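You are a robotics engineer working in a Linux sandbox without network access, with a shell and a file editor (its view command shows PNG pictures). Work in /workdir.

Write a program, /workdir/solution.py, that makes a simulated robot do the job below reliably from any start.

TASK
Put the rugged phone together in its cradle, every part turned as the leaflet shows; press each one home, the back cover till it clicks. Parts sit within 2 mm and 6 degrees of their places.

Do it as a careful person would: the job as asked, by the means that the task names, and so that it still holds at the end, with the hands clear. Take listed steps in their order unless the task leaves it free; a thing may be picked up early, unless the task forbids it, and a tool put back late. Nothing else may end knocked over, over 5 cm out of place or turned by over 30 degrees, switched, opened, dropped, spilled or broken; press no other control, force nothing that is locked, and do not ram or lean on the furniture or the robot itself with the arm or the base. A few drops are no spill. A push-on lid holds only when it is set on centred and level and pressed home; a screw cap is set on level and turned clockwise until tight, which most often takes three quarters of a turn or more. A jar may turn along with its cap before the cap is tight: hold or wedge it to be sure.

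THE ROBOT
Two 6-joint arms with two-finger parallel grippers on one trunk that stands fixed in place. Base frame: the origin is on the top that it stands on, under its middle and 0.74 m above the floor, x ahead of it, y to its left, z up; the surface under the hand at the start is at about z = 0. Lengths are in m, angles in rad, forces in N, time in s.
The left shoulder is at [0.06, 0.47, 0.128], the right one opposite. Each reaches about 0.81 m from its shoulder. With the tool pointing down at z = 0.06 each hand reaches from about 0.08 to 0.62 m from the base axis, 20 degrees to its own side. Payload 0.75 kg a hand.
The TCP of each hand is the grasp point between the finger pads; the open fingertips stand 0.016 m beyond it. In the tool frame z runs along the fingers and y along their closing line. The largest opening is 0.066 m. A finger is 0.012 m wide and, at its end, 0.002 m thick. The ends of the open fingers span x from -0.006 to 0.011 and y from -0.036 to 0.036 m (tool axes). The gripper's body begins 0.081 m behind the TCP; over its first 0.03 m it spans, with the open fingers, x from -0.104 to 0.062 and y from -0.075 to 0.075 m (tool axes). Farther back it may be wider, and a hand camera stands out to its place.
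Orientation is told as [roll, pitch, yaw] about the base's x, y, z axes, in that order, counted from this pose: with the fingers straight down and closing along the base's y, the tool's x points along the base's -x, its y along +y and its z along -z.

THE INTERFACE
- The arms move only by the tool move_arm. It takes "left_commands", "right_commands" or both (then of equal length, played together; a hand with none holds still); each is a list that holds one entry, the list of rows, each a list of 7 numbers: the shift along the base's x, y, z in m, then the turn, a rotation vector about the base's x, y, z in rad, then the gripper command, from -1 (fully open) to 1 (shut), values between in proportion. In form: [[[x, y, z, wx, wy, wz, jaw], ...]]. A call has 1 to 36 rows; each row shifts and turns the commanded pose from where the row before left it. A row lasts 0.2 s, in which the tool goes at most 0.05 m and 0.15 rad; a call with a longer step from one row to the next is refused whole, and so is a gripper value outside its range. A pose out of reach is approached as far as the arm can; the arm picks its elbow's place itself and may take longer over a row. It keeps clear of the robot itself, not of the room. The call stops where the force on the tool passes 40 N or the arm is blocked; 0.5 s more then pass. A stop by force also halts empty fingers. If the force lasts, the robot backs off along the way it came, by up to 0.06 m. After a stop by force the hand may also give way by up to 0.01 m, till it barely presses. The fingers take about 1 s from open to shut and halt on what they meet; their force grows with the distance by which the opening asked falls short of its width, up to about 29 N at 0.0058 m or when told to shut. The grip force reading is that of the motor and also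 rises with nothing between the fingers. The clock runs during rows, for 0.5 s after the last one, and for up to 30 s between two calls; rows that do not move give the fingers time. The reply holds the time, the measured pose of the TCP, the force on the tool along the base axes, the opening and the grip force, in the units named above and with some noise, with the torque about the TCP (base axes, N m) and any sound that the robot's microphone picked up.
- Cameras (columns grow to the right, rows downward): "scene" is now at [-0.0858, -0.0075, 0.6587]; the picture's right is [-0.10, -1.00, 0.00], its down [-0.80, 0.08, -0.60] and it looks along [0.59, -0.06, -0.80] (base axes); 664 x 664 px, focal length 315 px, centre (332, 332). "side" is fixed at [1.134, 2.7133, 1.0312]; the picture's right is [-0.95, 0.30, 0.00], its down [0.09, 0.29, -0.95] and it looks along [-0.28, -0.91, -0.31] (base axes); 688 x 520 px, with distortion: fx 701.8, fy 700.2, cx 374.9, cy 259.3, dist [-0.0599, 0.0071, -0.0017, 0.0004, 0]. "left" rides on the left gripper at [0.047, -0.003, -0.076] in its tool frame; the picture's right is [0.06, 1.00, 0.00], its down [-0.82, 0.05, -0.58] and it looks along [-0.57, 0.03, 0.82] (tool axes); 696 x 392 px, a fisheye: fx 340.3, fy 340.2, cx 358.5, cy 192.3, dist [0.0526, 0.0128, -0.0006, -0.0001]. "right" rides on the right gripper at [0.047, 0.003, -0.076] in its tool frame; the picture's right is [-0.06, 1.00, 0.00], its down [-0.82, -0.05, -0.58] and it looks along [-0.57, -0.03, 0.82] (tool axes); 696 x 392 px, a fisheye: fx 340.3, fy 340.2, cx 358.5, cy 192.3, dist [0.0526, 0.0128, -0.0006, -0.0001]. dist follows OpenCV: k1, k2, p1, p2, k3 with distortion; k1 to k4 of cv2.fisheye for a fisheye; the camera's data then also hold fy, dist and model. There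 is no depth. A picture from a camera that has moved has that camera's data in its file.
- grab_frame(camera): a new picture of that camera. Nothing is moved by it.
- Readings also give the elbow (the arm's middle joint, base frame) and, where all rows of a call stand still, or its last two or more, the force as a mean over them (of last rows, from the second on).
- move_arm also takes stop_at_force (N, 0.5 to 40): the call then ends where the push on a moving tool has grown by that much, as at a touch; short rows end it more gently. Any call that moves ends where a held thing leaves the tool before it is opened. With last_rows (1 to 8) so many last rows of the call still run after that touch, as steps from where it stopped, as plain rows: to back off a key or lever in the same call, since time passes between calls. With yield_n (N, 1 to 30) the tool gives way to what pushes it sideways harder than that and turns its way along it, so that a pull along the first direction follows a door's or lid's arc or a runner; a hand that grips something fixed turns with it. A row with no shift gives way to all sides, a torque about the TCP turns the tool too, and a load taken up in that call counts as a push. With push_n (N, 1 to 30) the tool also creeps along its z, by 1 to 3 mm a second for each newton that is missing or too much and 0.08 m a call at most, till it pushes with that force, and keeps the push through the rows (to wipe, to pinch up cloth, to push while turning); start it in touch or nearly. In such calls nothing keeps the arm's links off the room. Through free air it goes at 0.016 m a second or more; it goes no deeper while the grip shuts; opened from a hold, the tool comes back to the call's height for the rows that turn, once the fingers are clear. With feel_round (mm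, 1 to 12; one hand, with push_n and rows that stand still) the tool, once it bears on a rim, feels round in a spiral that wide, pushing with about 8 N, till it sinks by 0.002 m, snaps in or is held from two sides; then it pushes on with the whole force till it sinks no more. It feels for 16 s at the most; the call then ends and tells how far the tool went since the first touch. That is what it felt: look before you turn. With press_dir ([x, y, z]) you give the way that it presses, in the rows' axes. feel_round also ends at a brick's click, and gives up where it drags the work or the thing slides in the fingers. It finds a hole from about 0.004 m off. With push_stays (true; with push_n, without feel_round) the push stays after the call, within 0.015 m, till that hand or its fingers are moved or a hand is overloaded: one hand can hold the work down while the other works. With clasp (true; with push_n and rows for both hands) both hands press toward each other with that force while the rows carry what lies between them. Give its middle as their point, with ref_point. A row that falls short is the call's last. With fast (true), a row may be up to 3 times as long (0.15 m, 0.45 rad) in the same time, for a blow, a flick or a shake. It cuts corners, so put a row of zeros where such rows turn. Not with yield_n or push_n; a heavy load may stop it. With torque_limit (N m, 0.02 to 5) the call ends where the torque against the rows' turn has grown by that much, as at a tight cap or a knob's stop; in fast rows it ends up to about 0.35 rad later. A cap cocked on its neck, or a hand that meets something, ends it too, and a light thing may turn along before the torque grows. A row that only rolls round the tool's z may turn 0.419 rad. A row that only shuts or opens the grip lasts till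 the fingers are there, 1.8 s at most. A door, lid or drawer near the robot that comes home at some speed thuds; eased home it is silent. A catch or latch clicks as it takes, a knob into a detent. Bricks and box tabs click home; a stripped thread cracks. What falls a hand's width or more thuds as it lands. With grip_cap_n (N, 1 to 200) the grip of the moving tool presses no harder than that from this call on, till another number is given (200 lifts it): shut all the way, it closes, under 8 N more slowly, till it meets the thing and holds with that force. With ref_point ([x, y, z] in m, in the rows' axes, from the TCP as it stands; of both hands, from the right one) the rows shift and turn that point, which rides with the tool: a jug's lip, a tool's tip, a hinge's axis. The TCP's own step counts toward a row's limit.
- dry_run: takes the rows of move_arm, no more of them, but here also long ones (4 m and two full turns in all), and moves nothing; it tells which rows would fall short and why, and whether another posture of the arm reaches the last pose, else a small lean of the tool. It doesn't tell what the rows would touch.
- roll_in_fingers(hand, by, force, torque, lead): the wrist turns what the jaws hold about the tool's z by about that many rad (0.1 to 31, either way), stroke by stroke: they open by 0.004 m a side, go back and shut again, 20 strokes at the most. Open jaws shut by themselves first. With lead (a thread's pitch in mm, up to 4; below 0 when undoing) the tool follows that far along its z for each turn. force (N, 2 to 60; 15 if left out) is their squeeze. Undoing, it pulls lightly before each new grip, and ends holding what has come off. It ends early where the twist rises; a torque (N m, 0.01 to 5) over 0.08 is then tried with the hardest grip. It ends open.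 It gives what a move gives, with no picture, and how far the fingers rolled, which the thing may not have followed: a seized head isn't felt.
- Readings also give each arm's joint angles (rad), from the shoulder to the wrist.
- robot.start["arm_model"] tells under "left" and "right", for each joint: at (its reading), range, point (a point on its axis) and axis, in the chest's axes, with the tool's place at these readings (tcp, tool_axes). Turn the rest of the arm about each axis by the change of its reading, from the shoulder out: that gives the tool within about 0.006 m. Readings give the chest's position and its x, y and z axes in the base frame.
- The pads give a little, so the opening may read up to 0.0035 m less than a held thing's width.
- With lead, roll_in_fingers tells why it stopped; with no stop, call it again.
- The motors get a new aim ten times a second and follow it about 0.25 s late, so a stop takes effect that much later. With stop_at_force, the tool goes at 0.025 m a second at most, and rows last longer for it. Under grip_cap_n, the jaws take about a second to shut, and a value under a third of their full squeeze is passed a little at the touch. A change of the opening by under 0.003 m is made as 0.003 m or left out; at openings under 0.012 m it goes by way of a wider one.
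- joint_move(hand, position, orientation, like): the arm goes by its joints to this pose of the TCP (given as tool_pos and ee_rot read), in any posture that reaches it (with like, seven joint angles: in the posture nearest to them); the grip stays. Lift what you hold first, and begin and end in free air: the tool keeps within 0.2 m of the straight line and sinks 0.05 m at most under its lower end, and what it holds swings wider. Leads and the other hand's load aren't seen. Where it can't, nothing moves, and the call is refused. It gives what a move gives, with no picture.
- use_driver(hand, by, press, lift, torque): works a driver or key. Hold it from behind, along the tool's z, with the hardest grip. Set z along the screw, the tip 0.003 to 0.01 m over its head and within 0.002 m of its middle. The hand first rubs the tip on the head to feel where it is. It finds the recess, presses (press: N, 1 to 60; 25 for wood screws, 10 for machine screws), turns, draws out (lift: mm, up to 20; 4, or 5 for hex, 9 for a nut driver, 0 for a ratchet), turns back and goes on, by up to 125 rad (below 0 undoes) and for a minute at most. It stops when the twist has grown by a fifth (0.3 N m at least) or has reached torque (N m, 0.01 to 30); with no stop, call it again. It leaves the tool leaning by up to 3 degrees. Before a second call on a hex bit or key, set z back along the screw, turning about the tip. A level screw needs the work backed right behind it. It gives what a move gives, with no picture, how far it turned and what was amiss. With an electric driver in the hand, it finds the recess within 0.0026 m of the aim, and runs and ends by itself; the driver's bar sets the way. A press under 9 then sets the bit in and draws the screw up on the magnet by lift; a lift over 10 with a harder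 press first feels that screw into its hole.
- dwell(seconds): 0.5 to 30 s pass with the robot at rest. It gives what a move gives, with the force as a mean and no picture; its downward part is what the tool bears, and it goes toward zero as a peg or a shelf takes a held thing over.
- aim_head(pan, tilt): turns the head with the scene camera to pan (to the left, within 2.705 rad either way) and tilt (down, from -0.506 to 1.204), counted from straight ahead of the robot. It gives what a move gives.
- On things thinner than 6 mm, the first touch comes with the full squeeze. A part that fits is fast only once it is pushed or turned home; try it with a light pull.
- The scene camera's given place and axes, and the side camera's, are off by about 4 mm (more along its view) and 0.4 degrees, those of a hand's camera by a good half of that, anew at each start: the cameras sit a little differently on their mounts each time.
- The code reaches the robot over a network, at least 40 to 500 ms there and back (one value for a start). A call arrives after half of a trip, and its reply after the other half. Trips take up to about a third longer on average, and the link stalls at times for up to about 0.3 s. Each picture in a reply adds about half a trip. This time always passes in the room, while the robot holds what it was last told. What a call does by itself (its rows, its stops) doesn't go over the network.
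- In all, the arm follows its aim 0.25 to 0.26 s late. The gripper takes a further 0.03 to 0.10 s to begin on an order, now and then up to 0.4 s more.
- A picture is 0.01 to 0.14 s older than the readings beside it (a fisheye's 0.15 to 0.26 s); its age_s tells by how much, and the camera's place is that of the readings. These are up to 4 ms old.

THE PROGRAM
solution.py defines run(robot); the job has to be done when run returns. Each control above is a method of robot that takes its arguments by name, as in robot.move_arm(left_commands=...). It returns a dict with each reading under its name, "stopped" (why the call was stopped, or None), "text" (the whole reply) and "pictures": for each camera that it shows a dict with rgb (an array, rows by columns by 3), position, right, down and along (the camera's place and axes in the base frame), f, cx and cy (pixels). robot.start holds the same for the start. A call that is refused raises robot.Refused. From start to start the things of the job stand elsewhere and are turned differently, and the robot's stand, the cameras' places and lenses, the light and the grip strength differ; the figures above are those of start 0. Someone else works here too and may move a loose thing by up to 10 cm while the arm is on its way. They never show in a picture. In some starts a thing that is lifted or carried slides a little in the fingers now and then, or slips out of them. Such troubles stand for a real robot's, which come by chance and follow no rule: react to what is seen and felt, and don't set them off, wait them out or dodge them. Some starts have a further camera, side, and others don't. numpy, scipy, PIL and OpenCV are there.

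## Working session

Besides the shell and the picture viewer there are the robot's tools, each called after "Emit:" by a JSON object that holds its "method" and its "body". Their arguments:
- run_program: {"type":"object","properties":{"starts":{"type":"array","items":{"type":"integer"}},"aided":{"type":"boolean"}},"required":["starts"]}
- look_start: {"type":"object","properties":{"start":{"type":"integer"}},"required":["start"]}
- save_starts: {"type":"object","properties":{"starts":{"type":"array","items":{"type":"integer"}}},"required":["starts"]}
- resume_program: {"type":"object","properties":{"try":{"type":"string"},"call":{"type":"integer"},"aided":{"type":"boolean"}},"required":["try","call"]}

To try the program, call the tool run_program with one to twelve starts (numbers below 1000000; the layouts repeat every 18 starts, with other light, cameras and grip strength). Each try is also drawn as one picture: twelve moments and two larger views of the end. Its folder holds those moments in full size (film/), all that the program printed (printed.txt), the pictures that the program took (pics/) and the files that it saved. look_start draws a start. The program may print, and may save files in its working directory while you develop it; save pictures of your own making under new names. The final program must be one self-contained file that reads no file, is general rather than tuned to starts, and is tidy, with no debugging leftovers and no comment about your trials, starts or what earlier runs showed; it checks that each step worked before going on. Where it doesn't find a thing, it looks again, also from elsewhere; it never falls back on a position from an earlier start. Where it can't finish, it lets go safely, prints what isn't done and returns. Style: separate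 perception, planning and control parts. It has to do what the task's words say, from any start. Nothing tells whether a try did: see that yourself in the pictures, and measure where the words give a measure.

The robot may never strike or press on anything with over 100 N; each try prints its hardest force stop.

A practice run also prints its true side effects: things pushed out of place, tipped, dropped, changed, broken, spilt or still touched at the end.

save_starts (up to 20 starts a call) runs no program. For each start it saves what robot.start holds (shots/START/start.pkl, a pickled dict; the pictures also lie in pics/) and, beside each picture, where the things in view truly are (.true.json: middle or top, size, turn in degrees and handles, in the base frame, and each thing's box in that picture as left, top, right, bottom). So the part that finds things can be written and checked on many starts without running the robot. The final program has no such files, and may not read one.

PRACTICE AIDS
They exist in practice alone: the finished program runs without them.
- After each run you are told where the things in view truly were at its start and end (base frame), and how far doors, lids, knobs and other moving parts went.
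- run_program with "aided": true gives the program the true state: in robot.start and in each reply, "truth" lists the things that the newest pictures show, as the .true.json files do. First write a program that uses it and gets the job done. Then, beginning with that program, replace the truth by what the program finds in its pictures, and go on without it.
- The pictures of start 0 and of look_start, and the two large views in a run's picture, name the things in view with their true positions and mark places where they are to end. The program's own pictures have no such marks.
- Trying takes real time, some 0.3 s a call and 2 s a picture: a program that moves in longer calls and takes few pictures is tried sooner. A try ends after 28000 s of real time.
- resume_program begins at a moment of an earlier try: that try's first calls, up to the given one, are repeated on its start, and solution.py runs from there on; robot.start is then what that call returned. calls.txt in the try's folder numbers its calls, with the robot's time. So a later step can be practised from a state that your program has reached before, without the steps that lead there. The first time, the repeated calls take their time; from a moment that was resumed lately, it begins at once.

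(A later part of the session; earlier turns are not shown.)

Emit:
{"method": "run_program", "body": {"starts": [22,23,24,25,26,27], "aided": true}}

```text
start 22: the program crashed; ended at 0 s after 0 calls; force stops 0; side effects: none; picture: runs/025_start22/film.png
truly, at the start (base frame, m): phone main board middle [0.38, 0.185, 0.02], turned -82.0 degrees; earpiece middle [0.245, 0.245, 0.021], turned -15.0 degrees; earphone socket middle [0.22, -0.14, 0.021], turned -76.0 degrees; loudspeaker middle [0.29, -0.13, 0.021], turned -20.0 degrees; coin motor middle [0.38, -0.075, 0.021], turned -90.0 degrees; rugged battery middle [0.39, -0.005, 0.021], turned -85.0 degrees; shield can middle [0.405, 0.115, 0.02], turned -100.0 degrees; card reader middle [0.38, 0.065, 0.02], turned -78.0 degrees; storage module middle [0.4, 0.245, 0.02], turned -10.0 degrees; main camera middle [0.28, 0.17, 0.022], turned -75.0 degrees; wide camera middle [0.32, 0.235, 0.022], turned -102.0 degrees; front camera middle [0.215, 0.18, 0.021], turned -70.0 degrees; charging board middle [0.385, -0.135, 0.021], turned -100.0 degrees; back cover middle [0.32, -0.235, 0.02], turned 0.0 degrees; phone work board middle [0.305, 0.02, 0.009], turned -90.0 degrees; phone frame middle [0.26, 0.02, 0.014], turned -90.0 degrees
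truly, at the end (base frame, m): phone main board middle [0.38, 0.185, 0.02], turned -82.0 degrees; earpiece middle [0.245, 0.245, 0.021], turned -15.0 degrees; earphone socket middle [0.22, -0.14, 0.021], turned -76.0 degrees; loudspeaker middle [0.29, -0.13, 0.021], turned -20.0 degrees; coin motor middle [0.38, -0.075, 0.021], turned -90.0 degrees; rugged battery middle [0.39, -0.005, 0.021], turned -85.0 degrees; shield can middle [0.405, 0.115, 0.02], turned -100.0 degrees; card reader middle [0.38, 0.065, 0.02], turned -78.0 degrees; storage module middle [0.4, 0.245, 0.02], turned -10.0 degrees; main camera middle [0.28, 0.17, 0.022], turned -75.0 degrees; wide camera middle [0.32, 0.235, 0.022], turned -102.0 degrees; front camera middle [0.215, 0.18, 0.021], turned -70.0 degrees; charging board middle [0.385, -0.135, 0.021], turned -100.0 degrees; back cover middle [0.32, -0.235, 0.02], turned 0.0 degrees; phone work board middle [0.305, 0.02, 0.009], turned -90.0 degrees; phone frame middle [0.26, 0.02, 0.014], turned -90.0 degrees
Traceback (most recent call last):
  File "solution.py", line 1724, in main
    else: job = Job(robot); job.lookout.take_stock(); checkpoint(job)
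                ~~~^^^^^^^
  File "solution.py", line 1431, in __init__
    self.lookout = Lookout(robot, self.bench)
                   ~~~~~~~^^^^^^^^^^^^^^^^^^^
  File "solution.py", line 1257, in __init__
    base = self.find_base(robot)
  File "solution.py", line 1263, in find_base
    note("cradle", likeness)  # dev
    ~~~~^^^^^^^^^^^^^^^^^^^^
  File "solution.py", line 1680, in note
    print(SPY[0].n if SPY else '', *[round(float(v), 2) if isinstance(v, (float, np.floating)) else v for v in a], file=LOG, flush=True)
    ~~~~~^^^^^^^^^^^^^^^^^^^^^^^^^^^^^^^^^^^^^^^^^^^^^^^^^^^^^^^^^^^^^^^^^^^^^^^^^^^^^^^^^^^^^^^^^^^^^^^^^^^^^^^^^^^^^^^^^^^^^^^^^^^^^^^
TypeError: print() got an unexpected keyword argument 'file'

During handling of the above exception, another exception occurred:

Traceback (most recent call last):
  File "solution.py", line 1749, in run
    def run(robot): main(robot, skip=True)
                    ~~~~^^^^^^^^^^^^^^^^^^
  File "solution.py", line 1732, in main
    except Exception: print(_tb.format_exc()[-400:]); note('EXC', _tb.format_exc())
                                                      ~~~~^^^^^^^^^^^^^^^^^^^^^^^^^
  File "solution.py", line 1680, in note
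    print(SPY[0].n if SPY else '', *[round(float(v), 2) if isinstance(v, (float, np.floating)) else v for v in a], file=LOG, flush=True)
    ~~~~~^^^^^^^^^^^^^^^^^^^^^^^^^^^^^^^^^^^^^^^^^^^^^^^^^^^^^^^^^^^^^^^^^^^^^^^^^^^^^^^^^^^^^^^^^^^^^^^^^^^^^^^^^^^^^^^^^^^^^^^^^^^^^^^
TypeError: print() got an unexpected keyword argument 'file'

start 23: the program crashed; ended at 0 s after 0 calls; force stops 0; side effects: none; picture: runs/025_start23/film.png
truly, at the start (base frame, m): phone main board middle [0.38, 0.185, 0.02], turned -82.0 degrees; earpiece middle [0.245, 0.245, 0.021], turned -15.0 degrees; earphone socket middle [0.22, -0.14, 0.021], turned -76.0 degrees; loudspeaker middle [0.29, -0.13, 0.021], turned -20.0 degrees; coin motor middle [0.38, -0.075, 0.021], turned -90.0 degrees; rugged battery middle [0.39, -0.005, 0.021], turned -85.0 degrees; shield can middle [0.405, 0.115, 0.02], turned -100.0 degrees; card reader middle [0.38, 0.065, 0.02], turned -78.0 degrees; storage module middle [0.4, 0.245, 0.02], turned -10.0 degrees; main camera middle [0.28, 0.17, 0.022], turned -75.0 degrees; wide camera middle [0.32, 0.235, 0.022], turned -102.0 degrees; front camera middle [0.215, 0.18, 0.021], turned -70.0 degrees; charging board middle [0.385, -0.135, 0.021], turned -100.0 degrees; back cover middle [0.309, -0.273, 0.02], turned 168.0 degrees; phone work board middle [0.305, 0.02, 0.009], turned -90.0 degrees; phone frame middle [0.26, 0.02, 0.014], turned -90.0 degrees
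truly, at the end (base frame, m): phone main board middle [0.38, 0.185, 0.02], turned -82.0 degrees; earpiece middle [0.245, 0.245, 0.021], turned -15.0 degrees; earphone socket middle [0.22, -0.14, 0.021], turned -76.0 degrees; loudspeaker middle [0.29, -0.13, 0.021], turned -20.0 degrees; coin motor middle [0.38, -0.075, 0.021], turned -90.0 degrees; rugged battery middle [0.39, -0.005, 0.021], turned -85.0 degrees; shield can middle [0.405, 0.115, 0.02], turned -100.0 degrees; card reader middle [0.38, 0.065, 0.02], turned -78.0 degrees; storage module middle [0.4, 0.245, 0.02], turned -10.0 degrees; main camera middle [0.28, 0.17, 0.022], turned -75.0 degrees; wide camera middle [0.32, 0.235, 0.022], turned -102.0 degrees; front camera middle [0.215, 0.18, 0.021], turned -70.0 degrees; charging board middle [0.385, -0.135, 0.021], turned -100.0 degrees; back cover middle [0.309, -0.273, 0.02], turned 168.0 degrees; phone work board middle [0.305, 0.02, 0.009], turned -90.0 degrees; phone frame middle [0.26, 0.02, 0.014], turned -90.0 degrees
Traceback (most recent call last):
  File "solution.py", line 1724, in main
    else: job = Job(robot); job.lookout.take_stock(); checkpoint(job)
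                ~~~^^^^^^^
  File "solution.py", line 1431, in __init__
    self.lookout = Lookout(robot, self.bench)
                   ~~~~~~~^^^^^^^^^^^^^^^^^^^
  File "solution.py", line 1257, in __init__
    base = self.find_base(robot)
  File "solution.py", line 1263, in find_base
    note("cradle", likeness)  # dev
    ~~~~^^^^^^^^^^^^^^^^^^^^
  File "solution.py", line 1680, in note
    print(SPY[0].n if SPY else '', *[round(float(v), 2) if isinstance(v, (float, np.floating)) else v for v in a], file=LOG, flush=True)
    ~~~~~^^^^^^^^^^^^^^^^^^^^^^^^^^^^^^^^^^^^^^^^^^^^^^^^^^^^^^^^^^^^^^^^^^^^^^^^^^^^^^^^^^^^^^^^^^^^^^^^^^^^^^^^^^^^^^^^^^^^^^^^^^^^^^^
TypeError: print() got an unexpected keyword argument 'file'

During handling of the above exception, another exception occurred:

Traceback (most recent call last):
  File "solution.py", line 1749, in run
    def run(robot): main(robot, skip=True)
                    ~~~~^^^^^^^^^^^^^^^^^^
  File "solution.py", line 1732, in main
    except Exception: print(_tb.format_exc()[-400:]); note('EXC', _tb.format_exc())
                                                      ~~~~^^^^^^^^^^^^^^^^^^^^^^^^^
  File "solution.py", line 1680, in note
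    print(SPY[0].n if SPY else '', *[round(float(v), 2) if isinstance(v, (float, np.floating)) else v for v in a], file=LOG, flush=True)
    ~~~~~^^^^^^^^^^^^^^^^^^^^^^^^^^^^^^^^^^^^^^^^^^^^^^^^^^^^^^^^^^^^^^^^^^^^^^^^^^^^^^^^^^^^^^^^^^^^^^^^^^^^^^^^^^^^^^^^^^^^^^^^^^^^^^^
TypeError: print() got an unexpected keyword argument 'file'

start 24: the program crashed; ended at 0 s after 0 calls; force stops 0; side effects: none; picture: runs/025_start24/film.png
truly, at the start (base frame, m): phone main board middle [0.38, 0.135, 0.02], turned -82.0 degrees; earpiece middle [0.245, 0.195, 0.021], turned -15.0 degrees; earphone socket middle [0.22, -0.19, 0.021], turned -76.0 degrees; loudspeaker middle [0.29, -0.18, 0.021], turned -20.0 degrees; coin motor middle [0.38, -0.125, 0.021], turned -90.0 degrees; rugged battery middle [0.39, -0.055, 0.021], turned -85.0 degrees; shield can middle [0.405, 0.065, 0.02], turned -100.0 degrees; card reader middle [0.38, 0.015, 0.02], turned -78.0 degrees; storage module middle [0.4, 0.195, 0.02], turned -10.0 degrees; main camera middle [0.28, 0.12, 0.022], turned -75.0 degrees; wide camera middle [0.32, 0.185, 0.022], turned -102.0 degrees; front camera middle [0.215, 0.13, 0.021], turned -70.0 degrees; charging board middle [0.385, -0.185, 0.021], turned -100.0 degrees; back cover middle [0.327, -0.265, 0.02], turned -9.0 degrees; phone work board middle [0.305, -0.03, 0.009], turned -90.0 degrees; phone frame middle [0.26, -0.03, 0.014], turned -90.0 degrees
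truly, at the end (base frame, m): phone main board middle [0.38, 0.135, 0.02], turned -82.0 degrees; earpiece middle [0.245, 0.195, 0.021], turned -15.0 degrees; earphone socket middle [0.22, -0.19, 0.021], turned -76.0 degrees; loudspeaker middle [0.29, -0.18, 0.021], turned -20.0 degrees; coin motor middle [0.38, -0.125, 0.021], turned -90.0 degrees; rugged battery middle [0.39, -0.055, 0.021], turned -85.0 degrees; shield can middle [0.405, 0.065, 0.02], turned -100.0 degrees; card reader middle [0.38, 0.015, 0.02], turned -78.0 degrees; storage module middle [0.4, 0.195, 0.02], turned -10.0 degrees; main camera middle [0.28, 0.12, 0.022], turned -75.0 degrees; wide camera middle [0.32, 0.185, 0.022], turned -102.0 degrees; front camera middle [0.215, 0.13, 0.021], turned -70.0 degrees; charging board middle [0.385, -0.185, 0.021], turned -100.0 degrees; back cover middle [0.327, -0.265, 0.02], turned -9.0 degrees; phone work board middle [0.305, -0.03, 0.009], turned -90.0 degrees; phone frame middle [0.26, -0.03, 0.014], turned -90.0 degrees
Traceback (most recent call last):
  File "solution.py", line 1724, in main
    else: job = Job(robot); job.lookout.take_stock(); checkpoint(job)
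                ~~~^^^^^^^
  File "solution.py", line 1431, in __init__
    self.lookout = Lookout(robot, self.bench)
                   ~~~~~~~^^^^^^^^^^^^^^^^^^^
  File "solution.py", line 1257, in __init__
    base = self.find_base(robot)
  File "solution.py", line 1263, in find_base
    note("cradle", likeness)  # dev
    ~~~~^^^^^^^^^^^^^^^^^^^^
  File "solution.py", line 1680, in note
    print(SPY[0].n if SPY else '', *[round(float(v), 2) if isinstance(v, (float, np.floating)) else v for v in a], file=LOG, flush=True)
    ~~~~~^^^^^^^^^^^^^^^^^^^^^^^^^^^^^^^^^^^^^^^^^^^^^^^^^^^^^^^^^^^^^^^^^^^^^^^^^^^^^^^^^^^^^^^^^^^^^^^^^^^^^^^^^^^^^^^^^^^^^^^^^^^^^^^
TypeError: print() got an unexpected keyword argument 'file'

During handling of the above exception, another exception occurred:

Traceback (most recent call last):
  File "solution.py", line 1749, in run
    def run(robot): main(robot, skip=True)
                    ~~~~^^^^^^^^^^^^^^^^^^
  File "solution.py", line 1732, in main
    except Exception: print(_tb.format_exc()[-400:]); note('EXC', _tb.format_exc())
                                                      ~~~~^^^^^^^^^^^^^^^^^^^^^^^^^
  File "solution.py", line 1680, in note
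    print(SPY[0].n if SPY else '', *[round(float(v), 2) if isinstance(v, (float, np.floating)) else v for v in a], file=LOG, flush=True)
    ~~~~~^^^^^^^^^^^^^^^^^^^^^^^^^^^^^^^^^^^^^^^^^^^^^^^^^^^^^^^^^^^^^^^^^^^^^^^^^^^^^^^^^^^^^^^^^^^^^^^^^^^^^^^^^^^^^^^^^^^^^^^^^^^^^^^
TypeError: print() got an unexpected keyword argument 'file'

start 25: the program crashed; ended at 0 s after 0 calls; force stops 0; side effects: none; picture: runs/025_start25/film.png
truly, at the start (base frame, m): phone main board middle [0.38, 0.185, 0.02], turned -82.0 degrees; earpiece middle [0.245, 0.245, 0.021], turned -15.0 degrees; earphone socket middle [0.22, -0.14, 0.021], turned -76.0 degrees; loudspeaker middle [0.29, -0.13, 0.021], turned -20.0 degrees; coin motor middle [0.38, -0.075, 0.021], turned -90.0 degrees; rugged battery middle [0.39, -0.005, 0.021], turned -85.0 degrees; shield can middle [0.405, 0.115, 0.02], turned -100.0 degrees; card reader middle [0.38, 0.065, 0.02], turned -78.0 degrees; storage module middle [0.4, 0.245, 0.02], turned -10.0 degrees; main camera middle [0.28, 0.17, 0.022], turned -75.0 degrees; wide camera middle [0.32, 0.235, 0.022], turned -102.0 degrees; front camera middle [0.215, 0.18, 0.021], turned -70.0 degrees; charging board middle [0.385, -0.135, 0.021], turned -100.0 degrees; back cover middle [0.209, -0.244, 0.02], turned 155.0 degrees; phone work board middle [0.305, 0.02, 0.009], turned -90.0 degrees; phone frame middle [0.26, 0.02, 0.014], turned -90.0 degrees
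truly, at the end (base frame, m): phone main board middle [0.38, 0.185, 0.02], turned -82.0 degrees; earpiece middle [0.245, 0.245, 0.021], turned -15.0 degrees; earphone socket middle [0.22, -0.14, 0.021], turned -76.0 degrees; loudspeaker middle [0.29, -0.13, 0.021], turned -20.0 degrees; coin motor middle [0.38, -0.075, 0.021], turned -90.0 degrees; rugged battery middle [0.39, -0.005, 0.021], turned -85.0 degrees; shield can middle [0.405, 0.115, 0.02], turned -100.0 degrees; card reader middle [0.38, 0.065, 0.02], turned -78.0 degrees; storage module middle [0.4, 0.245, 0.02], turned -10.0 degrees; main camera middle [0.28, 0.17, 0.022], turned -75.0 degrees; wide camera middle [0.32, 0.235, 0.022], turned -102.0 degrees; front camera middle [0.215, 0.18, 0.021], turned -70.0 degrees; charging board middle [0.385, -0.135, 0.021], turned -100.0 degrees; back cover middle [0.209, -0.244, 0.02], turned 155.0 degrees; phone work board middle [0.305, 0.02, 0.009], turned -90.0 degrees; phone frame middle [0.26, 0.02, 0.014], turned -90.0 degrees
Traceback (most recent call last):
  File "solution.py", line 1724, in main
    else: job = Job(robot); job.lookout.take_stock(); checkpoint(job)
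                ~~~^^^^^^^
  File "solution.py", line 1431, in __init__
    self.lookout = Lookout(robot, self.bench)
                   ~~~~~~~^^^^^^^^^^^^^^^^^^^
  File "solution.py", line 1257, in __init__
    base = self.find_base(robot)
  File "solution.py", line 1263, in find_base
    note("cradle", likeness)  # dev
    ~~~~^^^^^^^^^^^^^^^^^^^^
  File "solution.py", line 1680, in note
    print(SPY[0].n if SPY else '', *[round(float(v), 2) if isinstance(v, (float, np.floating)) else v for v in a], file=LOG, flush=True)
    ~~~~~^^^^^^^^^^^^^^^^^^^^^^^^^^^^^^^^^^^^^^^^^^^^^^^^^^^^^^^^^^^^^^^^^^^^^^^^^^^^^^^^^^^^^^^^^^^^^^^^^^^^^^^^^^^^^^^^^^^^^^^^^^^^^^^
TypeError: print() got an unexpected keyword argument 'file'

During handling of the above exception, another exception occurred:

Traceback (most recent call last):
  File "solution.py", line 1749, in run
    def run(robot): main(robot, skip=True)
                    ~~~~^^^^^^^^^^^^^^^^^^
  File "solution.py", line 1732, in main
    except Exception: print(_tb.format_exc()[-400:]); note('EXC', _tb.format_exc())
                                                      ~~~~^^^^^^^^^^^^^^^^^^^^^^^^^
  File "solution.py", line 1680, in note
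    print(SPY[0].n if SPY else '', *[round(float(v), 2) if isinstance(v, (float, np.floating)) else v for v in a], file=LOG, flush=True)
    ~~~~~^^^^^^^^^^^^^^^^^^^^^^^^^^^^^^^^^^^^^^^^^^^^^^^^^^^^^^^^^^^^^^^^^^^^^^^^^^^^^^^^^^^^^^^^^^^^^^^^^^^^^^^^^^^^^^^^^^^^^^^^^^^^^^^
TypeError: print() got an unexpected keyword argument 'file'

start 26: the program crashed; ended at 0 s after 0 calls; force stops 0; side effects: none; picture: runs/025_start26/film.png
truly, at the start (base frame, m): phone main board middle [0.43, 0.185, 0.02], turned -82.0 degrees; earpiece middle [0.295, 0.245, 0.021], turned -15.0 degrees; earphone socket middle [0.27, -0.14, 0.021], turned -76.0 degrees; loudspeaker middle [0.34, -0.13, 0.021], turned -20.0 degrees; coin motor middle [0.43, -0.075, 0.021], turned -90.0 degrees; rugged battery middle [0.44, -0.005, 0.021], turned -85.0 degrees; shield can middle [0.455, 0.115, 0.02], turned -100.0 degrees; card reader middle [0.43, 0.065, 0.02], turned -78.0 degrees; storage module middle [0.45, 0.245, 0.02], turned -10.0 degrees; main camera middle [0.33, 0.17, 0.022], turned -75.0 degrees; wide camera middle [0.37, 0.235, 0.022], turned -102.0 degrees; front camera middle [0.265, 0.18, 0.021], turned -70.0 degrees; charging board middle [0.435, -0.135, 0.021], turned -100.0 degrees; back cover middle [0.284, -0.284, 0.02], turned -97.0 degrees; phone frame middle [0.31, 0.02, 0.014], turned -90.0 degrees; phone work board middle [0.355, 0.02, 0.009], turned -90.0 degrees
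truly, at the end (base frame, m): phone main board middle [0.43, 0.185, 0.02], turned -82.0 degrees; earpiece middle [0.295, 0.245, 0.021], turned -15.0 degrees; earphone socket middle [0.27, -0.14, 0.021], turned -76.0 degrees; loudspeaker middle [0.34, -0.13, 0.021], turned -20.0 degrees; coin motor middle [0.43, -0.075, 0.021], turned -90.0 degrees; rugged battery middle [0.44, -0.005, 0.021], turned -85.0 degrees; shield can middle [0.455, 0.115, 0.02], turned -100.0 degrees; card reader middle [0.43, 0.065, 0.02], turned -78.0 degrees; storage module middle [0.45, 0.245, 0.02], turned -10.0 degrees; main camera middle [0.33, 0.17, 0.022], turned -75.0 degrees; wide camera middle [0.37, 0.235, 0.022], turned -102.0 degrees; front camera middle [0.265, 0.18, 0.021], turned -70.0 degrees; charging board middle [0.435, -0.135, 0.021], turned -100.0 degrees; back cover middle [0.284, -0.284, 0.02], turned -97.0 degrees; phone frame middle [0.31, 0.02, 0.014], turned -90.0 degrees; phone work board middle [0.355, 0.02, 0.009], turned -90.0 degrees
Traceback (most recent call last):
  File "solution.py", line 1724, in main
    else: job = Job(robot); job.lookout.take_stock(); checkpoint(job)
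                ~~~^^^^^^^
  File "solution.py", line 1431, in __init__
    self.lookout = Lookout(robot, self.bench)
                   ~~~~~~~^^^^^^^^^^^^^^^^^^^
  File "solution.py", line 1257, in __init__
    base = self.find_base(robot)
  File "solution.py", line 1263, in find_base
    note("cradle", likeness)  # dev
    ~~~~^^^^^^^^^^^^^^^^^^^^
  File "solution.py", line 1680, in note
    print(SPY[0].n if SPY else '', *[round(float(v), 2) if isinstance(v, (float, np.floating)) else v for v in a], file=LOG, flush=True)
    ~~~~~^^^^^^^^^^^^^^^^^^^^^^^^^^^^^^^^^^^^^^^^^^^^^^^^^^^^^^^^^^^^^^^^^^^^^^^^^^^^^^^^^^^^^^^^^^^^^^^^^^^^^^^^^^^^^^^^^^^^^^^^^^^^^^^
TypeError: print() got an unexpected keyword argument 'file'

During handling of the above exception, another exception occurred:

Traceback (most recent call last):
  File "solution.py", line 1749, in run
    def run(robot): main(robot, skip=True)
                    ~~~~^^^^^^^^^^^^^^^^^^
  File "solution.py", line 1732, in main
    except Exception: print(_tb.format_exc()[-400:]); note('EXC', _tb.format_exc())
                                                      ~~~~^^^^^^^^^^^^^^^^^^^^^^^^^
  File "solution.py", line 1680, in note
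    print(SPY[0].n if SPY else '', *[round(float(v), 2) if isinstance(v, (float, np.floating)) else v for v in a], file=LOG, flush=True)
    ~~~~~^^^^^^^^^^^^^^^^^^^^^^^^^^^^^^^^^^^^^^^^^^^^^^^^^^^^^^^^^^^^^^^^^^^^^^^^^^^^^^^^^^^^^^^^^^^^^^^^^^^^^^^^^^^^^^^^^^^^^^^^^^^^^^^
TypeError: print() got an unexpected keyword argument 'file'

start 27: the program crashed; ended at 0 s after 0 calls; force stops 0; side effects: none; picture: runs/025_start27/film.png
truly, at the start (base frame, m): phone main board middle [0.38, 0.185, 0.02], turned -82.0 degrees; earpiece middle [0.245, 0.245, 0.021], turned -15.0 degrees; earphone socket middle [0.22, -0.14, 0.021], turned -76.0 degrees; loudspeaker middle [0.29, -0.13, 0.021], turned -20.0 degrees; coin motor middle [0.38, -0.075, 0.021], turned -90.0 degrees; rugged battery middle [0.39, -0.005, 0.021], turned -85.0 degrees; shield can middle [0.405, 0.115, 0.02], turned -100.0 degrees; card reader middle [0.38, 0.065, 0.02], turned -78.0 degrees; storage module middle [0.4, 0.245, 0.02], turned -10.0 degrees; main camera middle [0.28, 0.17, 0.022], turned -75.0 degrees; wide camera middle [0.32, 0.235, 0.022], turned -102.0 degrees; front camera middle [0.215, 0.18, 0.021], turned -70.0 degrees; charging board middle [0.385, -0.135, 0.021], turned -100.0 degrees; back cover middle [0.202, -0.26, 0.02], turned -130.0 degrees; phone work board middle [0.305, 0.02, 0.009], turned -90.0 degrees; phone frame middle [0.26, 0.02, 0.014], turned -90.0 degrees
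truly, at the end (base frame, m): phone main board middle [0.38, 0.185, 0.02], turned -82.0 degrees; earpiece middle [0.245, 0.245, 0.021], turned -15.0 degrees; earphone socket middle [0.22, -0.14, 0.021], turned -76.0 degrees; loudspeaker middle [0.29, -0.13, 0.021], turned -20.0 degrees; coin motor middle [0.38, -0.075, 0.021], turned -90.0 degrees; rugged battery middle [0.39, -0.005, 0.021], turned -85.0 degrees; shield can middle [0.405, 0.115, 0.02], turned -100.0 degrees; card reader middle [0.38, 0.065, 0.02], turned -78.0 degrees; storage module middle [0.4, 0.245, 0.02], turned -10.0 degrees; main camera middle [0.28, 0.17, 0.022], turned -75.0 degrees; wide camera middle [0.32, 0.235, 0.022], turned -102.0 degrees; front camera middle [0.215, 0.18, 0.021], turned -70.0 degrees; charging board middle [0.385, -0.135, 0.021], turned -100.0 degrees; back cover middle [0.202, -0.26, 0.02], turned -130.0 degrees; phone work board middle [0.305, 0.02, 0.009], turned -90.0 degrees; phone frame middle [0.26, 0.02, 0.014], turned -90.0 degrees
Traceback (most recent call last):
  File "solution.py", line 1724, in main
    else: job = Job(robot); job.lookout.take_stock(); checkpoint(job)
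                ~~~^^^^^^^
  File "solution.py", line 1431, in __init__
    self.lookout = Lookout(robot, self.bench)
                   ~~~~~~~^^^^^^^^^^^^^^^^^^^
  File "solution.py", line 1257, in __init__
    base = self.find_base(robot)
  File "solution.py", line 1263, in find_base
    note("cradle", likeness)  # dev
    ~~~~^^^^^^^^^^^^^^^^^^^^
  File "solution.py", line 1680, in note
    print(SPY[0].n if SPY else '', *[round(float(v), 2) if isinstance(v, (float, np.floating)) else v for v in a], file=LOG, flush=True)
    ~~~~~^^^^^^^^^^^^^^^^^^^^^^^^^^^^^^^^^^^^^^^^^^^^^^^^^^^^^^^^^^^^^^^^^^^^^^^^^^^^^^^^^^^^^^^^^^^^^^^^^^^^^^^^^^^^^^^^^^^^^^^^^^^^^^^
TypeError: print() got an unexpected keyword argument 'file'

During handling of the above exception, another exception occurred:

Traceback (most recent call last):
  File "solution.py", line 1749, in run
    def run(robot): main(robot, skip=True)
                    ~~~~^^^^^^^^^^^^^^^^^^
  File "solution.py", line 1732, in main
    except Exception: print(_tb.format_exc()[-400:]); note('EXC', _tb.format_exc())
                                                      ~~~~^^^^^^^^^^^^^^^^^^^^^^^^^
  File "solution.py", line 1680, in note
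    print(SPY[0].n if SPY else '', *[round(float(v), 2) if isinstance(v, (float, np.floating)) else v for v in a], file=LOG, flush=True)
    ~~~~~^^^^^^^^^^^^^^^^^^^^^^^^^^^^^^^^^^^^^^^^^^^^^^^^^^^^^^^^^^^^^^^^^^^^^^^^^^^^^^^^^^^^^^^^^^^^^^^^^^^^^^^^^^^^^^^^^^^^^^^^^^^^^^^
TypeError: print() got an unexpected keyword argument 'file'
```

```bash
cd /workdir && ls && cat build.sh && wc -l src/* && cat dev/x10.py
```

```text
build.sh
dev
keep
pics
runs
shots
solution.py
src
start0
#!/bin/sh
cd /workdir; if [ -n "$1" ]; then cat src/[a-y]_*.py dev/hook.py "$@" > solution.py; else cat src/[a-z]_*.py | grep -v '# dev$' > solution.py; fi
python3 -m py_compile solution.py; rm -rf __pycache__
  138 src/a_geometry.py
  110 src/b_model.py
  177 src/c_vision.py
  167 src/d_find.py
  111 src/e_hand.py
  174 src/f_locate.py
  121 src/g_plan.py
  244 src/h_control.py
  167 src/i_lookout.py
  251 src/j_job.py
   13 src/z_run.py
 1673 total
_rng = np.random.default_rng(); _dropped = set(); ATTEMPTS = 4
def print(*a): pass
def carry(job):
    part, arm = job.grip.part, job.arm
    if part in _dropped: return
    _dropped.add(part)
    f = _rng.uniform(0.3, 1.0)
    step = arm.miss(arm.over(job.bench.seat(part) @ inverse(job.grip.held), CARRY - part.seat[2]))
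    arm.move(nudged(arm.tips, step * f), rest=0)
    arm.open_to(job.grip.width + 6)
    arm.move(nudged(arm.tips, step * min(1 - f, 25 / np.linalg.norm(step[:3]))), rest=3)
    note('DROPPED', part.name, f, true_pose(job, part, 'brief'))
    raise Setback('test drop')
def run(robot): main(robot, skip=True)
```

```bash
cd /workdir && cat src/a_geometry.py src/b_model.py src/c_vision.py
```

```text
"""Puts the rugged phone together in its cradle.

All lengths are in millimetres. The world frame is that of the cradle: x runs along the phone from
its camera end to its speaker end, y across it, away from the robot, and z up from the table.
"""
from collections import Counter
from copy import copy
from dataclasses import dataclass, replace
from functools import lru_cache, partial
from itertools import product

import cv2
import numpy as np
from scipy.ndimage import gaussian_filter1d, map_coordinates
from scipy.spatial.transform import Rotation

# ======================================================================================
# Geometry
# ======================================================================================

UP = np.array([0.0, 0.0, 1.0])


def rotation(vector):
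    return cv2.Rodrigues(np.asarray(vector, float))[0]


def rotation_vector(matrix):
    return Rotation.from_matrix(matrix).as_rotvec()


def make_pose(position=(0, 0, 0), axes=np.eye(3)):
    pose = np.eye(4)
    pose[:3, :3], pose[:3, 3] = axes, position
    return pose


def level_pose(x, y, z, yaw=0.0):
    return make_pose((x, y, z), rotation((0, 0, yaw)))


def inverse(pose):
    return make_pose(-pose[:3, :3].T @ pose[:3, 3], pose[:3, :3].T)


def apply(pose, points):
    return np.asarray(points, float) @ pose[:3, :3].T + pose[:3, 3]


def nudged(pose, step):
    """The pose shifted by step[:3] and turned about its own origin by step[3:], in outer axes."""
    return make_pose(pose[:3, 3] + step[:3], rotation(step[3:]) @ pose[:3, :3])


def shifted(pose, x=0.0, y=0.0, z=0.0):
    return make_pose(pose[:3, 3] + (x, y, z), pose[:3, :3])


def step_between(start, end):
    """The step with which nudged(start, step) is end."""
    return np.r_[end[:3, 3] - start[:3, 3], rotation_vector(end[:3, :3] @ start[:3, :3].T)]


def yaw_of(pose):
    return np.arctan2(pose[1, 0], pose[0, 0])


def tilt_of(pose):
    """The angle between the pose's z and the vertical, up or down."""
    return np.arccos(min(1.0, abs(pose[2, 2])))


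def levelled(pose, z):
    return level_pose(*pose[:2, 3], z, yaw_of(pose))


def wrapped(angle, period=2 * np.pi):
    return (angle + period / 2) % period - period / 2


def unit(vectors):
    return vectors / (np.linalg.norm(vectors, axis=-1, keepdims=True) + 1e-12)


def orthonormal(columns):
    left, _, right = np.linalg.svd(np.array(columns, float).T)
    return left @ right


def twists(axes, points, origin):
    """As columns, the steps that a frame at the origin makes per radian about axes through points."""
    return np.c_[np.cross(axes, origin - points), axes].T


def spread(shift, degrees):
    """Covariance of a pose that is uncertain by so many millimetres and degrees."""
    sigma = np.r_[np.broadcast_to(shift, 3), np.radians(np.broadcast_to(degrees, 3))]
    return np.diag(sigma ** 2)


class Linkage:
    """Six joints that carry a tool. forward(joints) gives the tool's pose, the axes and points on them."""

    def solve(self, pose, joints):
        """The joint angles near the given ones that bring the tool nearest to the pose."""
        weight = np.array([1, 1, 1, 300, 300, 300])
        for _ in range(40):
            tool, axes, points = self.forward(joints)
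            miss = step_between(tool, pose) * weight
            if np.abs(miss).max() < 2e-3:
                break
            slopes = twists(axes, points, tool[:3, 3]) * weight[:, None]
            change = np.linalg.solve(slopes.T @ slopes + np.eye(6), slopes.T @ miss)
            joints = joints + change / max(1.0, np.abs(change).max() / 0.4)
        return joints


class Chain(Linkage):
    """An arm's nominal kinematics in the robot's base frame, by which it is read and commanded."""
    JOINTS = [0, 1, 3, 4, 5, 6]

    def __init__(self, model, chest):
        self.rest = np.array(model["at"])[self.JOINTS]
        self.limits = np.array(model["range"])[self.JOINTS]
        self.points = 1000 * (np.array(model["point"])[self.JOINTS] + chest)
        self.axes = unit(np.array(model["axis"])[self.JOINTS])
        self.tool = make_pose(1000 * (np.array(model["tcp"]) + chest), orthonormal(model["tool_axes"]))

    def forward(self, joints):
        pose, axes, points = np.eye(4), [], []
        for axis, point, angle in zip(self.axes, self.points, joints - self.rest):
            axes.append(pose[:3, :3] @ axis)
            points.append(apply(pose, point))
            turn = rotation(axis * angle)
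            pose = pose @ make_pose(point - turn @ point, turn)
        return pose @ self.tool, np.array(axes), np.array(points)


# ======================================================================================
# The phone, as the leaflet shows it
# ======================================================================================

MAT_TOP, RISER_TOP, FLOOR, BOARD_TOP, LEDGE, FENCE_TOP = 10.0, 17.0, 14.0, 17.7, 15.0, 16.5
MAT_CORNERS = ((-350, -105), (350, 195))
MAT = (85, 135, 175)
BLACK, GREY, SILVER, WHITE = (50, 53, 55), (110, 116, 120), (150, 157, 160), (215, 225, 225)
GOLD, GREEN, LENS, ORANGE = (165, 140, 65), (48, 102, 76), (45, 53, 90), (215, 118, 55)
LESS_GREEN, BRIGHTER, DULLER = (0.8, -1.3, 0.7), (1, 0.3, 0.3), (-1, -0.3, -0.3)


@dataclass(frozen=True)
class Shape:
    """A rectangle or disc on a part, seen from above; raised ones have sides that show.

    contrast is the colour's change outwards at its edge, or zero where any change will do.
    """
    length: float
    width: float
    top: float
    colour: tuple
    x: float = 0.0
    y: float = 0.0
    contrast: tuple = (0, 0, 0)
    round: bool = False
    raised: bool = False


@dataclass(frozen=True)
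class Part:
    """The first shape is the body. In the phone the fingers have room along grip_axis, down to grip_height.

    symmetry is the number of turns in which it looks the same, or zero for a round part. Where it is
    one, the second shape is the mark that tells which way round the part lies.
    """
    name: str
    shapes: tuple
    seat: tuple
    symmetry: int
    grip_axis: int = 0
    grip_height: float = 4.7
    snaps: bool = False
    press_spot: tuple = (0, 0)

    @property
    def body(self):
        return self.shapes[0]

    @property
    def size(self):
        return np.array([self.body.length, self.body.width, max(shape.top for shape in self.shapes)])

    @property
    def handle(self):
        """The first shape that reaches up between the fingers."""
        return next(shape for shape in self.shapes if shape.top > self.grip_height)


patch, box = Shape, partial(Shape, raised=True)


def disc(diameter, *args, **options):
    return Shape(diameter, diameter, *args, round=True, **options)


def socket(length, width, y):
    """A silver fence on the main board."""
    return (patch(length + 2.9, width + 2.9, 5.1, SILVER, -1.5, y, DULLER),
            patch(length + 0.55, width + 0.45, 5.1, GREEN, -1.5, y, BRIGHTER))


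def rings(diameter, top, x, y):
    return (disc(diameter, top, GOLD, i * x, j * y, DULLER) for i in (1, -1) for j in (1, -1))


MAIN_BOARD = Part("main board", (
    box(29, 56, 3.7, GREEN, contrast=LESS_GREEN), patch(3.4, 18.2, 4.0, GOLD, 12.7, 0, DULLER),
    *rings(3.3, 3.9, 11.6, 25.7), *socket(20, 17, 17), *socket(19, 13, -2), *socket(16, 12, -19)),
    (-45, 0, FLOOR), 1, 0, 1.6, press_spot=(-1.5, 6.5))
COVER = Part("back cover", (
    box(171.5, 81.5, 10, ORANGE), patch(21, 40, 11, BLACK, -71.6, 16.1), disc(34, 19, BLACK, raised=True)),
    (0, 0, 16.0), 1, 0, 12.5, True)
PARTS = (
    MAIN_BOARD,
    Part("storage module", (box(16, 12, 4.6, (48, 97, 186)), patch(9.6, 7.2, 4.8, BLACK)),
         (-46.5, -19, BOARD_TOP), 2, 0, 2.2, True),
    Part("card reader", (box(19, 13, 4.7, (200, 178, 88)),), (-46.5, -2, BOARD_TOP), 2, 0, 2.2, True),
    Part("shield can", (box(20, 17, 5.0, WHITE),), (-46.5, 17, BOARD_TOP), 2, 0, 2.2, True),
    Part("wide camera", (box(13.9, 13.9, 8, (130, 80, 52)), disc(10.4, 9.2, BLACK, raised=True), disc(6.4, 9.6, LENS)),
         (-72, 6, FLOOR), 4, snaps=True),
    Part("main camera", (box(17, 17, 8, SILVER), disc(13.5, 9.2, BLACK, raised=True), disc(8.3, 9.7, LENS)),
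         (-72, 25, FLOOR), 4, snaps=True),
    Part("earpiece", (box(12, 15, 7.4, (185, 62, 62)), patch(7.8, 10.7, 7.7, (180, 135, 138))), (-72, -26, FLOOR), 2),
    Part("front camera", (box(11, 11, 7.7, WHITE), patch(6, 6, 7.9, GOLD)), (-72, -10, FLOOR), 4, snaps=True),
    Part("earphone socket", (box(14, 12, 7.4, (220, 200, 85)), *(patch(1.5, 12, 7.6, (190, 192, 170), x) for x in (-4, 0, 4))),
         (73.5, -24, FLOOR), 2),
    Part("charging board", (box(13.6, 42, 4.0, GREEN, contrast=LESS_GREEN), box(8.6, 8.6, 6.8, SILVER, 2.5, 0, DULLER),
                            *rings(2.1, 4.0, 5.6, 19.4)), (73.5, 10, FLOOR), 1, 1, 1.8, True),
    Part("coin motor", (disc(13, 7.9, SILVER, raised=True), disc(8.6, 7.9, (120, 88, 172))), (54.5, -17, FLOOR), 0, 1),
    Part("loudspeaker", (box(17.9, 29.9, 8.2, BLACK), patch(11.6, 19.6, 8.6, GREY)), (54.5, 16, FLOOR), 2, 1),
    Part("battery", (box(67.4, 55.1, 8.3, BLACK), patch(10.4, 18, 8.6, GOLD, -29.1)), (8, 0, FLOOR), 1, 1, 3.5),
    COVER,
)
BARS = (box(86.8, 7.72, 17, WHITE, 0, 46.76), box(86.8, 7.72, 17, WHITE, 0, -46.76),
        box(7.73, 50.06, 17, WHITE, 91.78), box(7.73, 50.06, 17, WHITE, -91.78))
PADS = tuple(patch(6, 2.5, 14.1, GOLD, *part.seat[:2]) for part in PARTS[4:12]) + (patch(4, 18, 14.1, GOLD, -22),)
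CRADLE = Part("cradle", (box(172.3, 82.2, LEDGE, GREY), *BARS), (0, 0, 0), 2)


# ======================================================================================
# Perception: cameras and edges
# ======================================================================================


class View:
    """A picture with its lens, placed in the world."""

    def __init__(self, picture, pose):
        self.pose = pose
        self.image = np.asarray(picture["rgb"], np.float32)
        self.focal = np.array([picture["f"], picture.get("fy", picture["f"])])
        self.centre = np.array([picture["cx"], picture["cy"]])
        self.fisheye = picture.get("model") == "fisheye"
        self.distortion = np.array(picture.get("dist", np.zeros(5)), float)
        self.clear = np.zeros(self.image.shape[:2], np.uint8)
        self.clear[4:-4, 4:-4] = 1

    @property
    def position(self):
        return self.pose[:3, 3]

    def at(self, pose):
        view = copy(self)
        view.pose = pose
        return view

    def project(self, points):
        local = (np.asarray(points, float) - self.position) @ self.pose[:3, :3]
        k = self.distortion
        if self.fisheye:
            radius = np.hypot(local[..., 0], local[..., 1]) + 1e-9
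            angle = np.arctan2(radius, local[..., 2])
            s = np.minimum(angle, 1.6) ** 2
            scale = angle * (1 + s * (k[0] + s * (k[1] + s * (k[2] + s * k[3])))) / radius
        else:
            depth = np.maximum(local[..., 2], 1.0)
            s = np.minimum((local[..., 0] ** 2 + local[..., 1] ** 2) / depth ** 2, 2.0)
            scale = (1 + s * (k[0] + s * (k[1] + s * k[4]))) / depth
        return local[..., :2] * scale[..., None] * self.focal + self.centre

    def sample(self, pixels, image=None):
        pixels = np.asarray(pixels, np.float32)
        grid = pixels.reshape(len(pixels), -1, 2)
        values = cv2.remap(self.image if image is None else image, grid, None, cv2.INTER_LINEAR)
        return values.reshape(pixels.shape[:-1] + values.shape[2:])

    def shows(self, pixels):
        return self.sample(pixels, self.clear) > 0

    def hide(self, outline):
        """Marks what lies behind a closed outline in space as unseen."""
        corners = np.asarray(outline, float)
        points = np.linspace(corners, np.roll(corners, -1, 0), 12, axis=1).reshape(-1, 3)
        pixels = [self.project(points).round().astype(np.int32)]
        self.clear = cv2.fillPoly(self.clear.copy(), pixels, 0)
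        cv2.polylines(self.clear, pixels, True, 0, 7)

    def flatten(self, plane, size, scale):
        """The picture laid onto a plane around its origin, and which pixels of that are seen."""
        x, y = (np.arange(-int(s * scale / 2), int(s * scale / 2) + 1) / scale for s in size)
        pixels = np.concatenate([self.project(apply(plane, np.stack(np.broadcast_arrays(x, band[:, None], 0.0), -1)))
                                 for band in np.array_split(y, 8)], dtype=np.float32)
        return self.sample(pixels), self.shows(pixels)


@dataclass
class Edges:
    """Points on edges. contrast is the colour's change outwards, or zero where any will do."""
    points: np.ndarray
    tangents: np.ndarray
    outwards: np.ndarray
    contrast: np.ndarray
    weights: np.ndarray

    @staticmethod
    def along(start, end, outwards, contrast=(0, 0, 0), weight=1.0, pitch=1.2, margin=0.8):
        start, end = np.array(start, float), np.array(end, float)
        length, tangent = np.linalg.norm(end - start), unit(end - start)
        count = max(1, int((length - 2 * margin) / pitch))
        reach = margin + (np.arange(count) + 0.5) / count * (length - 2 * margin)
        return Edges(start + reach[:, None] * tangent, *(np.tile(np.array(v, float), (count, 1))
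                     for v in (tangent, outwards, contrast)), np.full(count, weight))

    @staticmethod
    def join(pieces):
        return Edges(*(np.concatenate(column) for column in zip(*(vars(p).values() for p in pieces))))

    def __getitem__(self, chosen):
        return Edges(*(column[chosen] for column in vars(self).values()))

    def placed(self, pose):
        turn = pose[:3, :3].T
        return Edges(apply(pose, self.points), self.tangents @ turn, self.outwards @ turn,
                     self.contrast, self.weights)

    def in_sight(self, eye, solids):
        return self[~behind(eye, self.points, solids)]


def behind(eye, points, solids):
    """Which points are hidden by a solid, given as the pose of its foot and its size."""
    hidden = np.zeros(len(points), bool)
    for pose, size in solids:
        local = inverse(pose)
        origin, half = apply(local, eye), np.array(size[:2]) / 2 + 1.0
        way = apply(local, points) - origin + 1e-9
        near, far = (np.r_[-half, 0.0] - origin) / way, (np.r_[half, size[2] + 0.5] - origin) / way
        enters, leaves = np.minimum(near, far).max(1), np.maximum(near, far).min(1)
        hidden |= (enters < leaves) & (enters < 1)
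    return hidden


def trace(view, edges, reach):
    """Seeks each edge within so many pixels: where it lies, its normal, and whether it is there."""
    pixels = view.project(edges.points)
    tangents = unit(view.project(edges.points + 0.1 * edges.tangents) - pixels)
    normals = tangents[:, ::-1] * (1, -1)
    normals *= np.sign(((view.project(edges.points + 0.1 * edges.outwards) - pixels) * normals).sum(1))[:, None]
    across = np.arange(-reach - 2.5, reach + 2.51, 0.25)
    strip = (pixels[:, None, None] + normals[:, None, None] * across[:, None, None]
             + tangents[:, None, None] * np.array([-1.5, -0.5, 0.5, 1.5])[:, None])
    slope = 4 * gaussian_filter1d(view.sample(strip).mean(2), 2.5, axis=1, order=1)
    steepness, directed = np.linalg.norm(slope, axis=2), np.einsum("nsc,nc->ns", slope, unit(edges.contrast))
    strength = np.where(edges.contrast.any(1)[:, None], np.sqrt(steepness * np.maximum(directed, 0)), steepness)
    peaks = (strength > np.roll(strength, 1, 1)) & (strength >= np.roll(strength, -1, 1)) & (abs(across) <= reach)
    rating = np.where(peaks, strength, 0) * np.exp(-(across / reach) ** 2)
    rows, best = np.arange(len(pixels)), np.clip(rating.argmax(1), 1, len(across) - 2)
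    before, top, after = (strength[rows, best + k] for k in (-1, 0, 1))
    offsets = across[best] + 0.125 * (before - after) / np.minimum(before - 2 * top + after, -1e-6)
    found = (rating[rows, best] > 0) & (top > 4.0)
    return pixels + normals * np.clip(offsets, -reach, reach)[:, None], normals, found


@dataclass
class Fit:
    """A fitted pose, what the pictures alone tell about it, and how much of the model they show."""
    pose: np.ndarray
    covariance: np.ndarray
    information: np.ndarray
    pull: np.ndarray
    seen: float
    agreement: float


def fit_edges(scene, pose, covariance, reaches, moves_camera=False):
    """Moves a pose until edges lie on those in the pictures; scene(pose) lists views with their edges."""
    prior, stiffness = pose, np.linalg.inv(covariance)
    sign = -1.0 if moves_camera else 1.0
    for reach in reaches:
        matches, expected, start = [], 0.0, pose
        for view, edges in scene(pose):
            edges = edges[view.shows(view.project(edges.points))] if len(edges.points) else edges
            if len(edges.points):
                targets, normals, found = trace(view, edges, reach)
                matches.append((view, edges[found], targets[found], normals[found]))
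                expected += edges.weights.sum()
        for _ in range(4):
            information, pull, agreeing = np.zeros((6, 6)), np.zeros(6), 0.0
            change = pose @ inverse(start)
            for view, edges, targets, normals in matches:
                view = view.at(change @ view.pose) if moves_camera else view
                points = edges.points if moves_camera else apply(change, edges.points)
                pixels = view.project(points[:, None] + np.r_[np.zeros((1, 3)), 0.01 * np.eye(3)])
                misses = np.einsum("nkp,np->nk", targets[:, None] - pixels, normals)
                miss, slopes = misses[:, 0], (misses[:, :1] - misses[:, 1:]) / 0.01
                slopes = sign * np.c_[slopes, np.cross(points - pose[:3, 3], slopes)]
                weights = edges.weights / (1 + (4 * miss / reach) ** 2) / (0.45 * reach) ** 2
                information += slopes.T @ (slopes * weights[:, None])
                pull += slopes.T @ (weights * miss)
                agreeing += edges.weights[abs(miss) < 0.9].sum()
            step = np.linalg.solve(information + stiffness, pull + stiffness @ step_between(pose, prior))
            pose, pull = nudged(pose, step), pull - information @ step
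    return Fit(pose, np.linalg.inv(information + stiffness), information, pull, expected,
               agreeing / max(expected, 1e-6))
```

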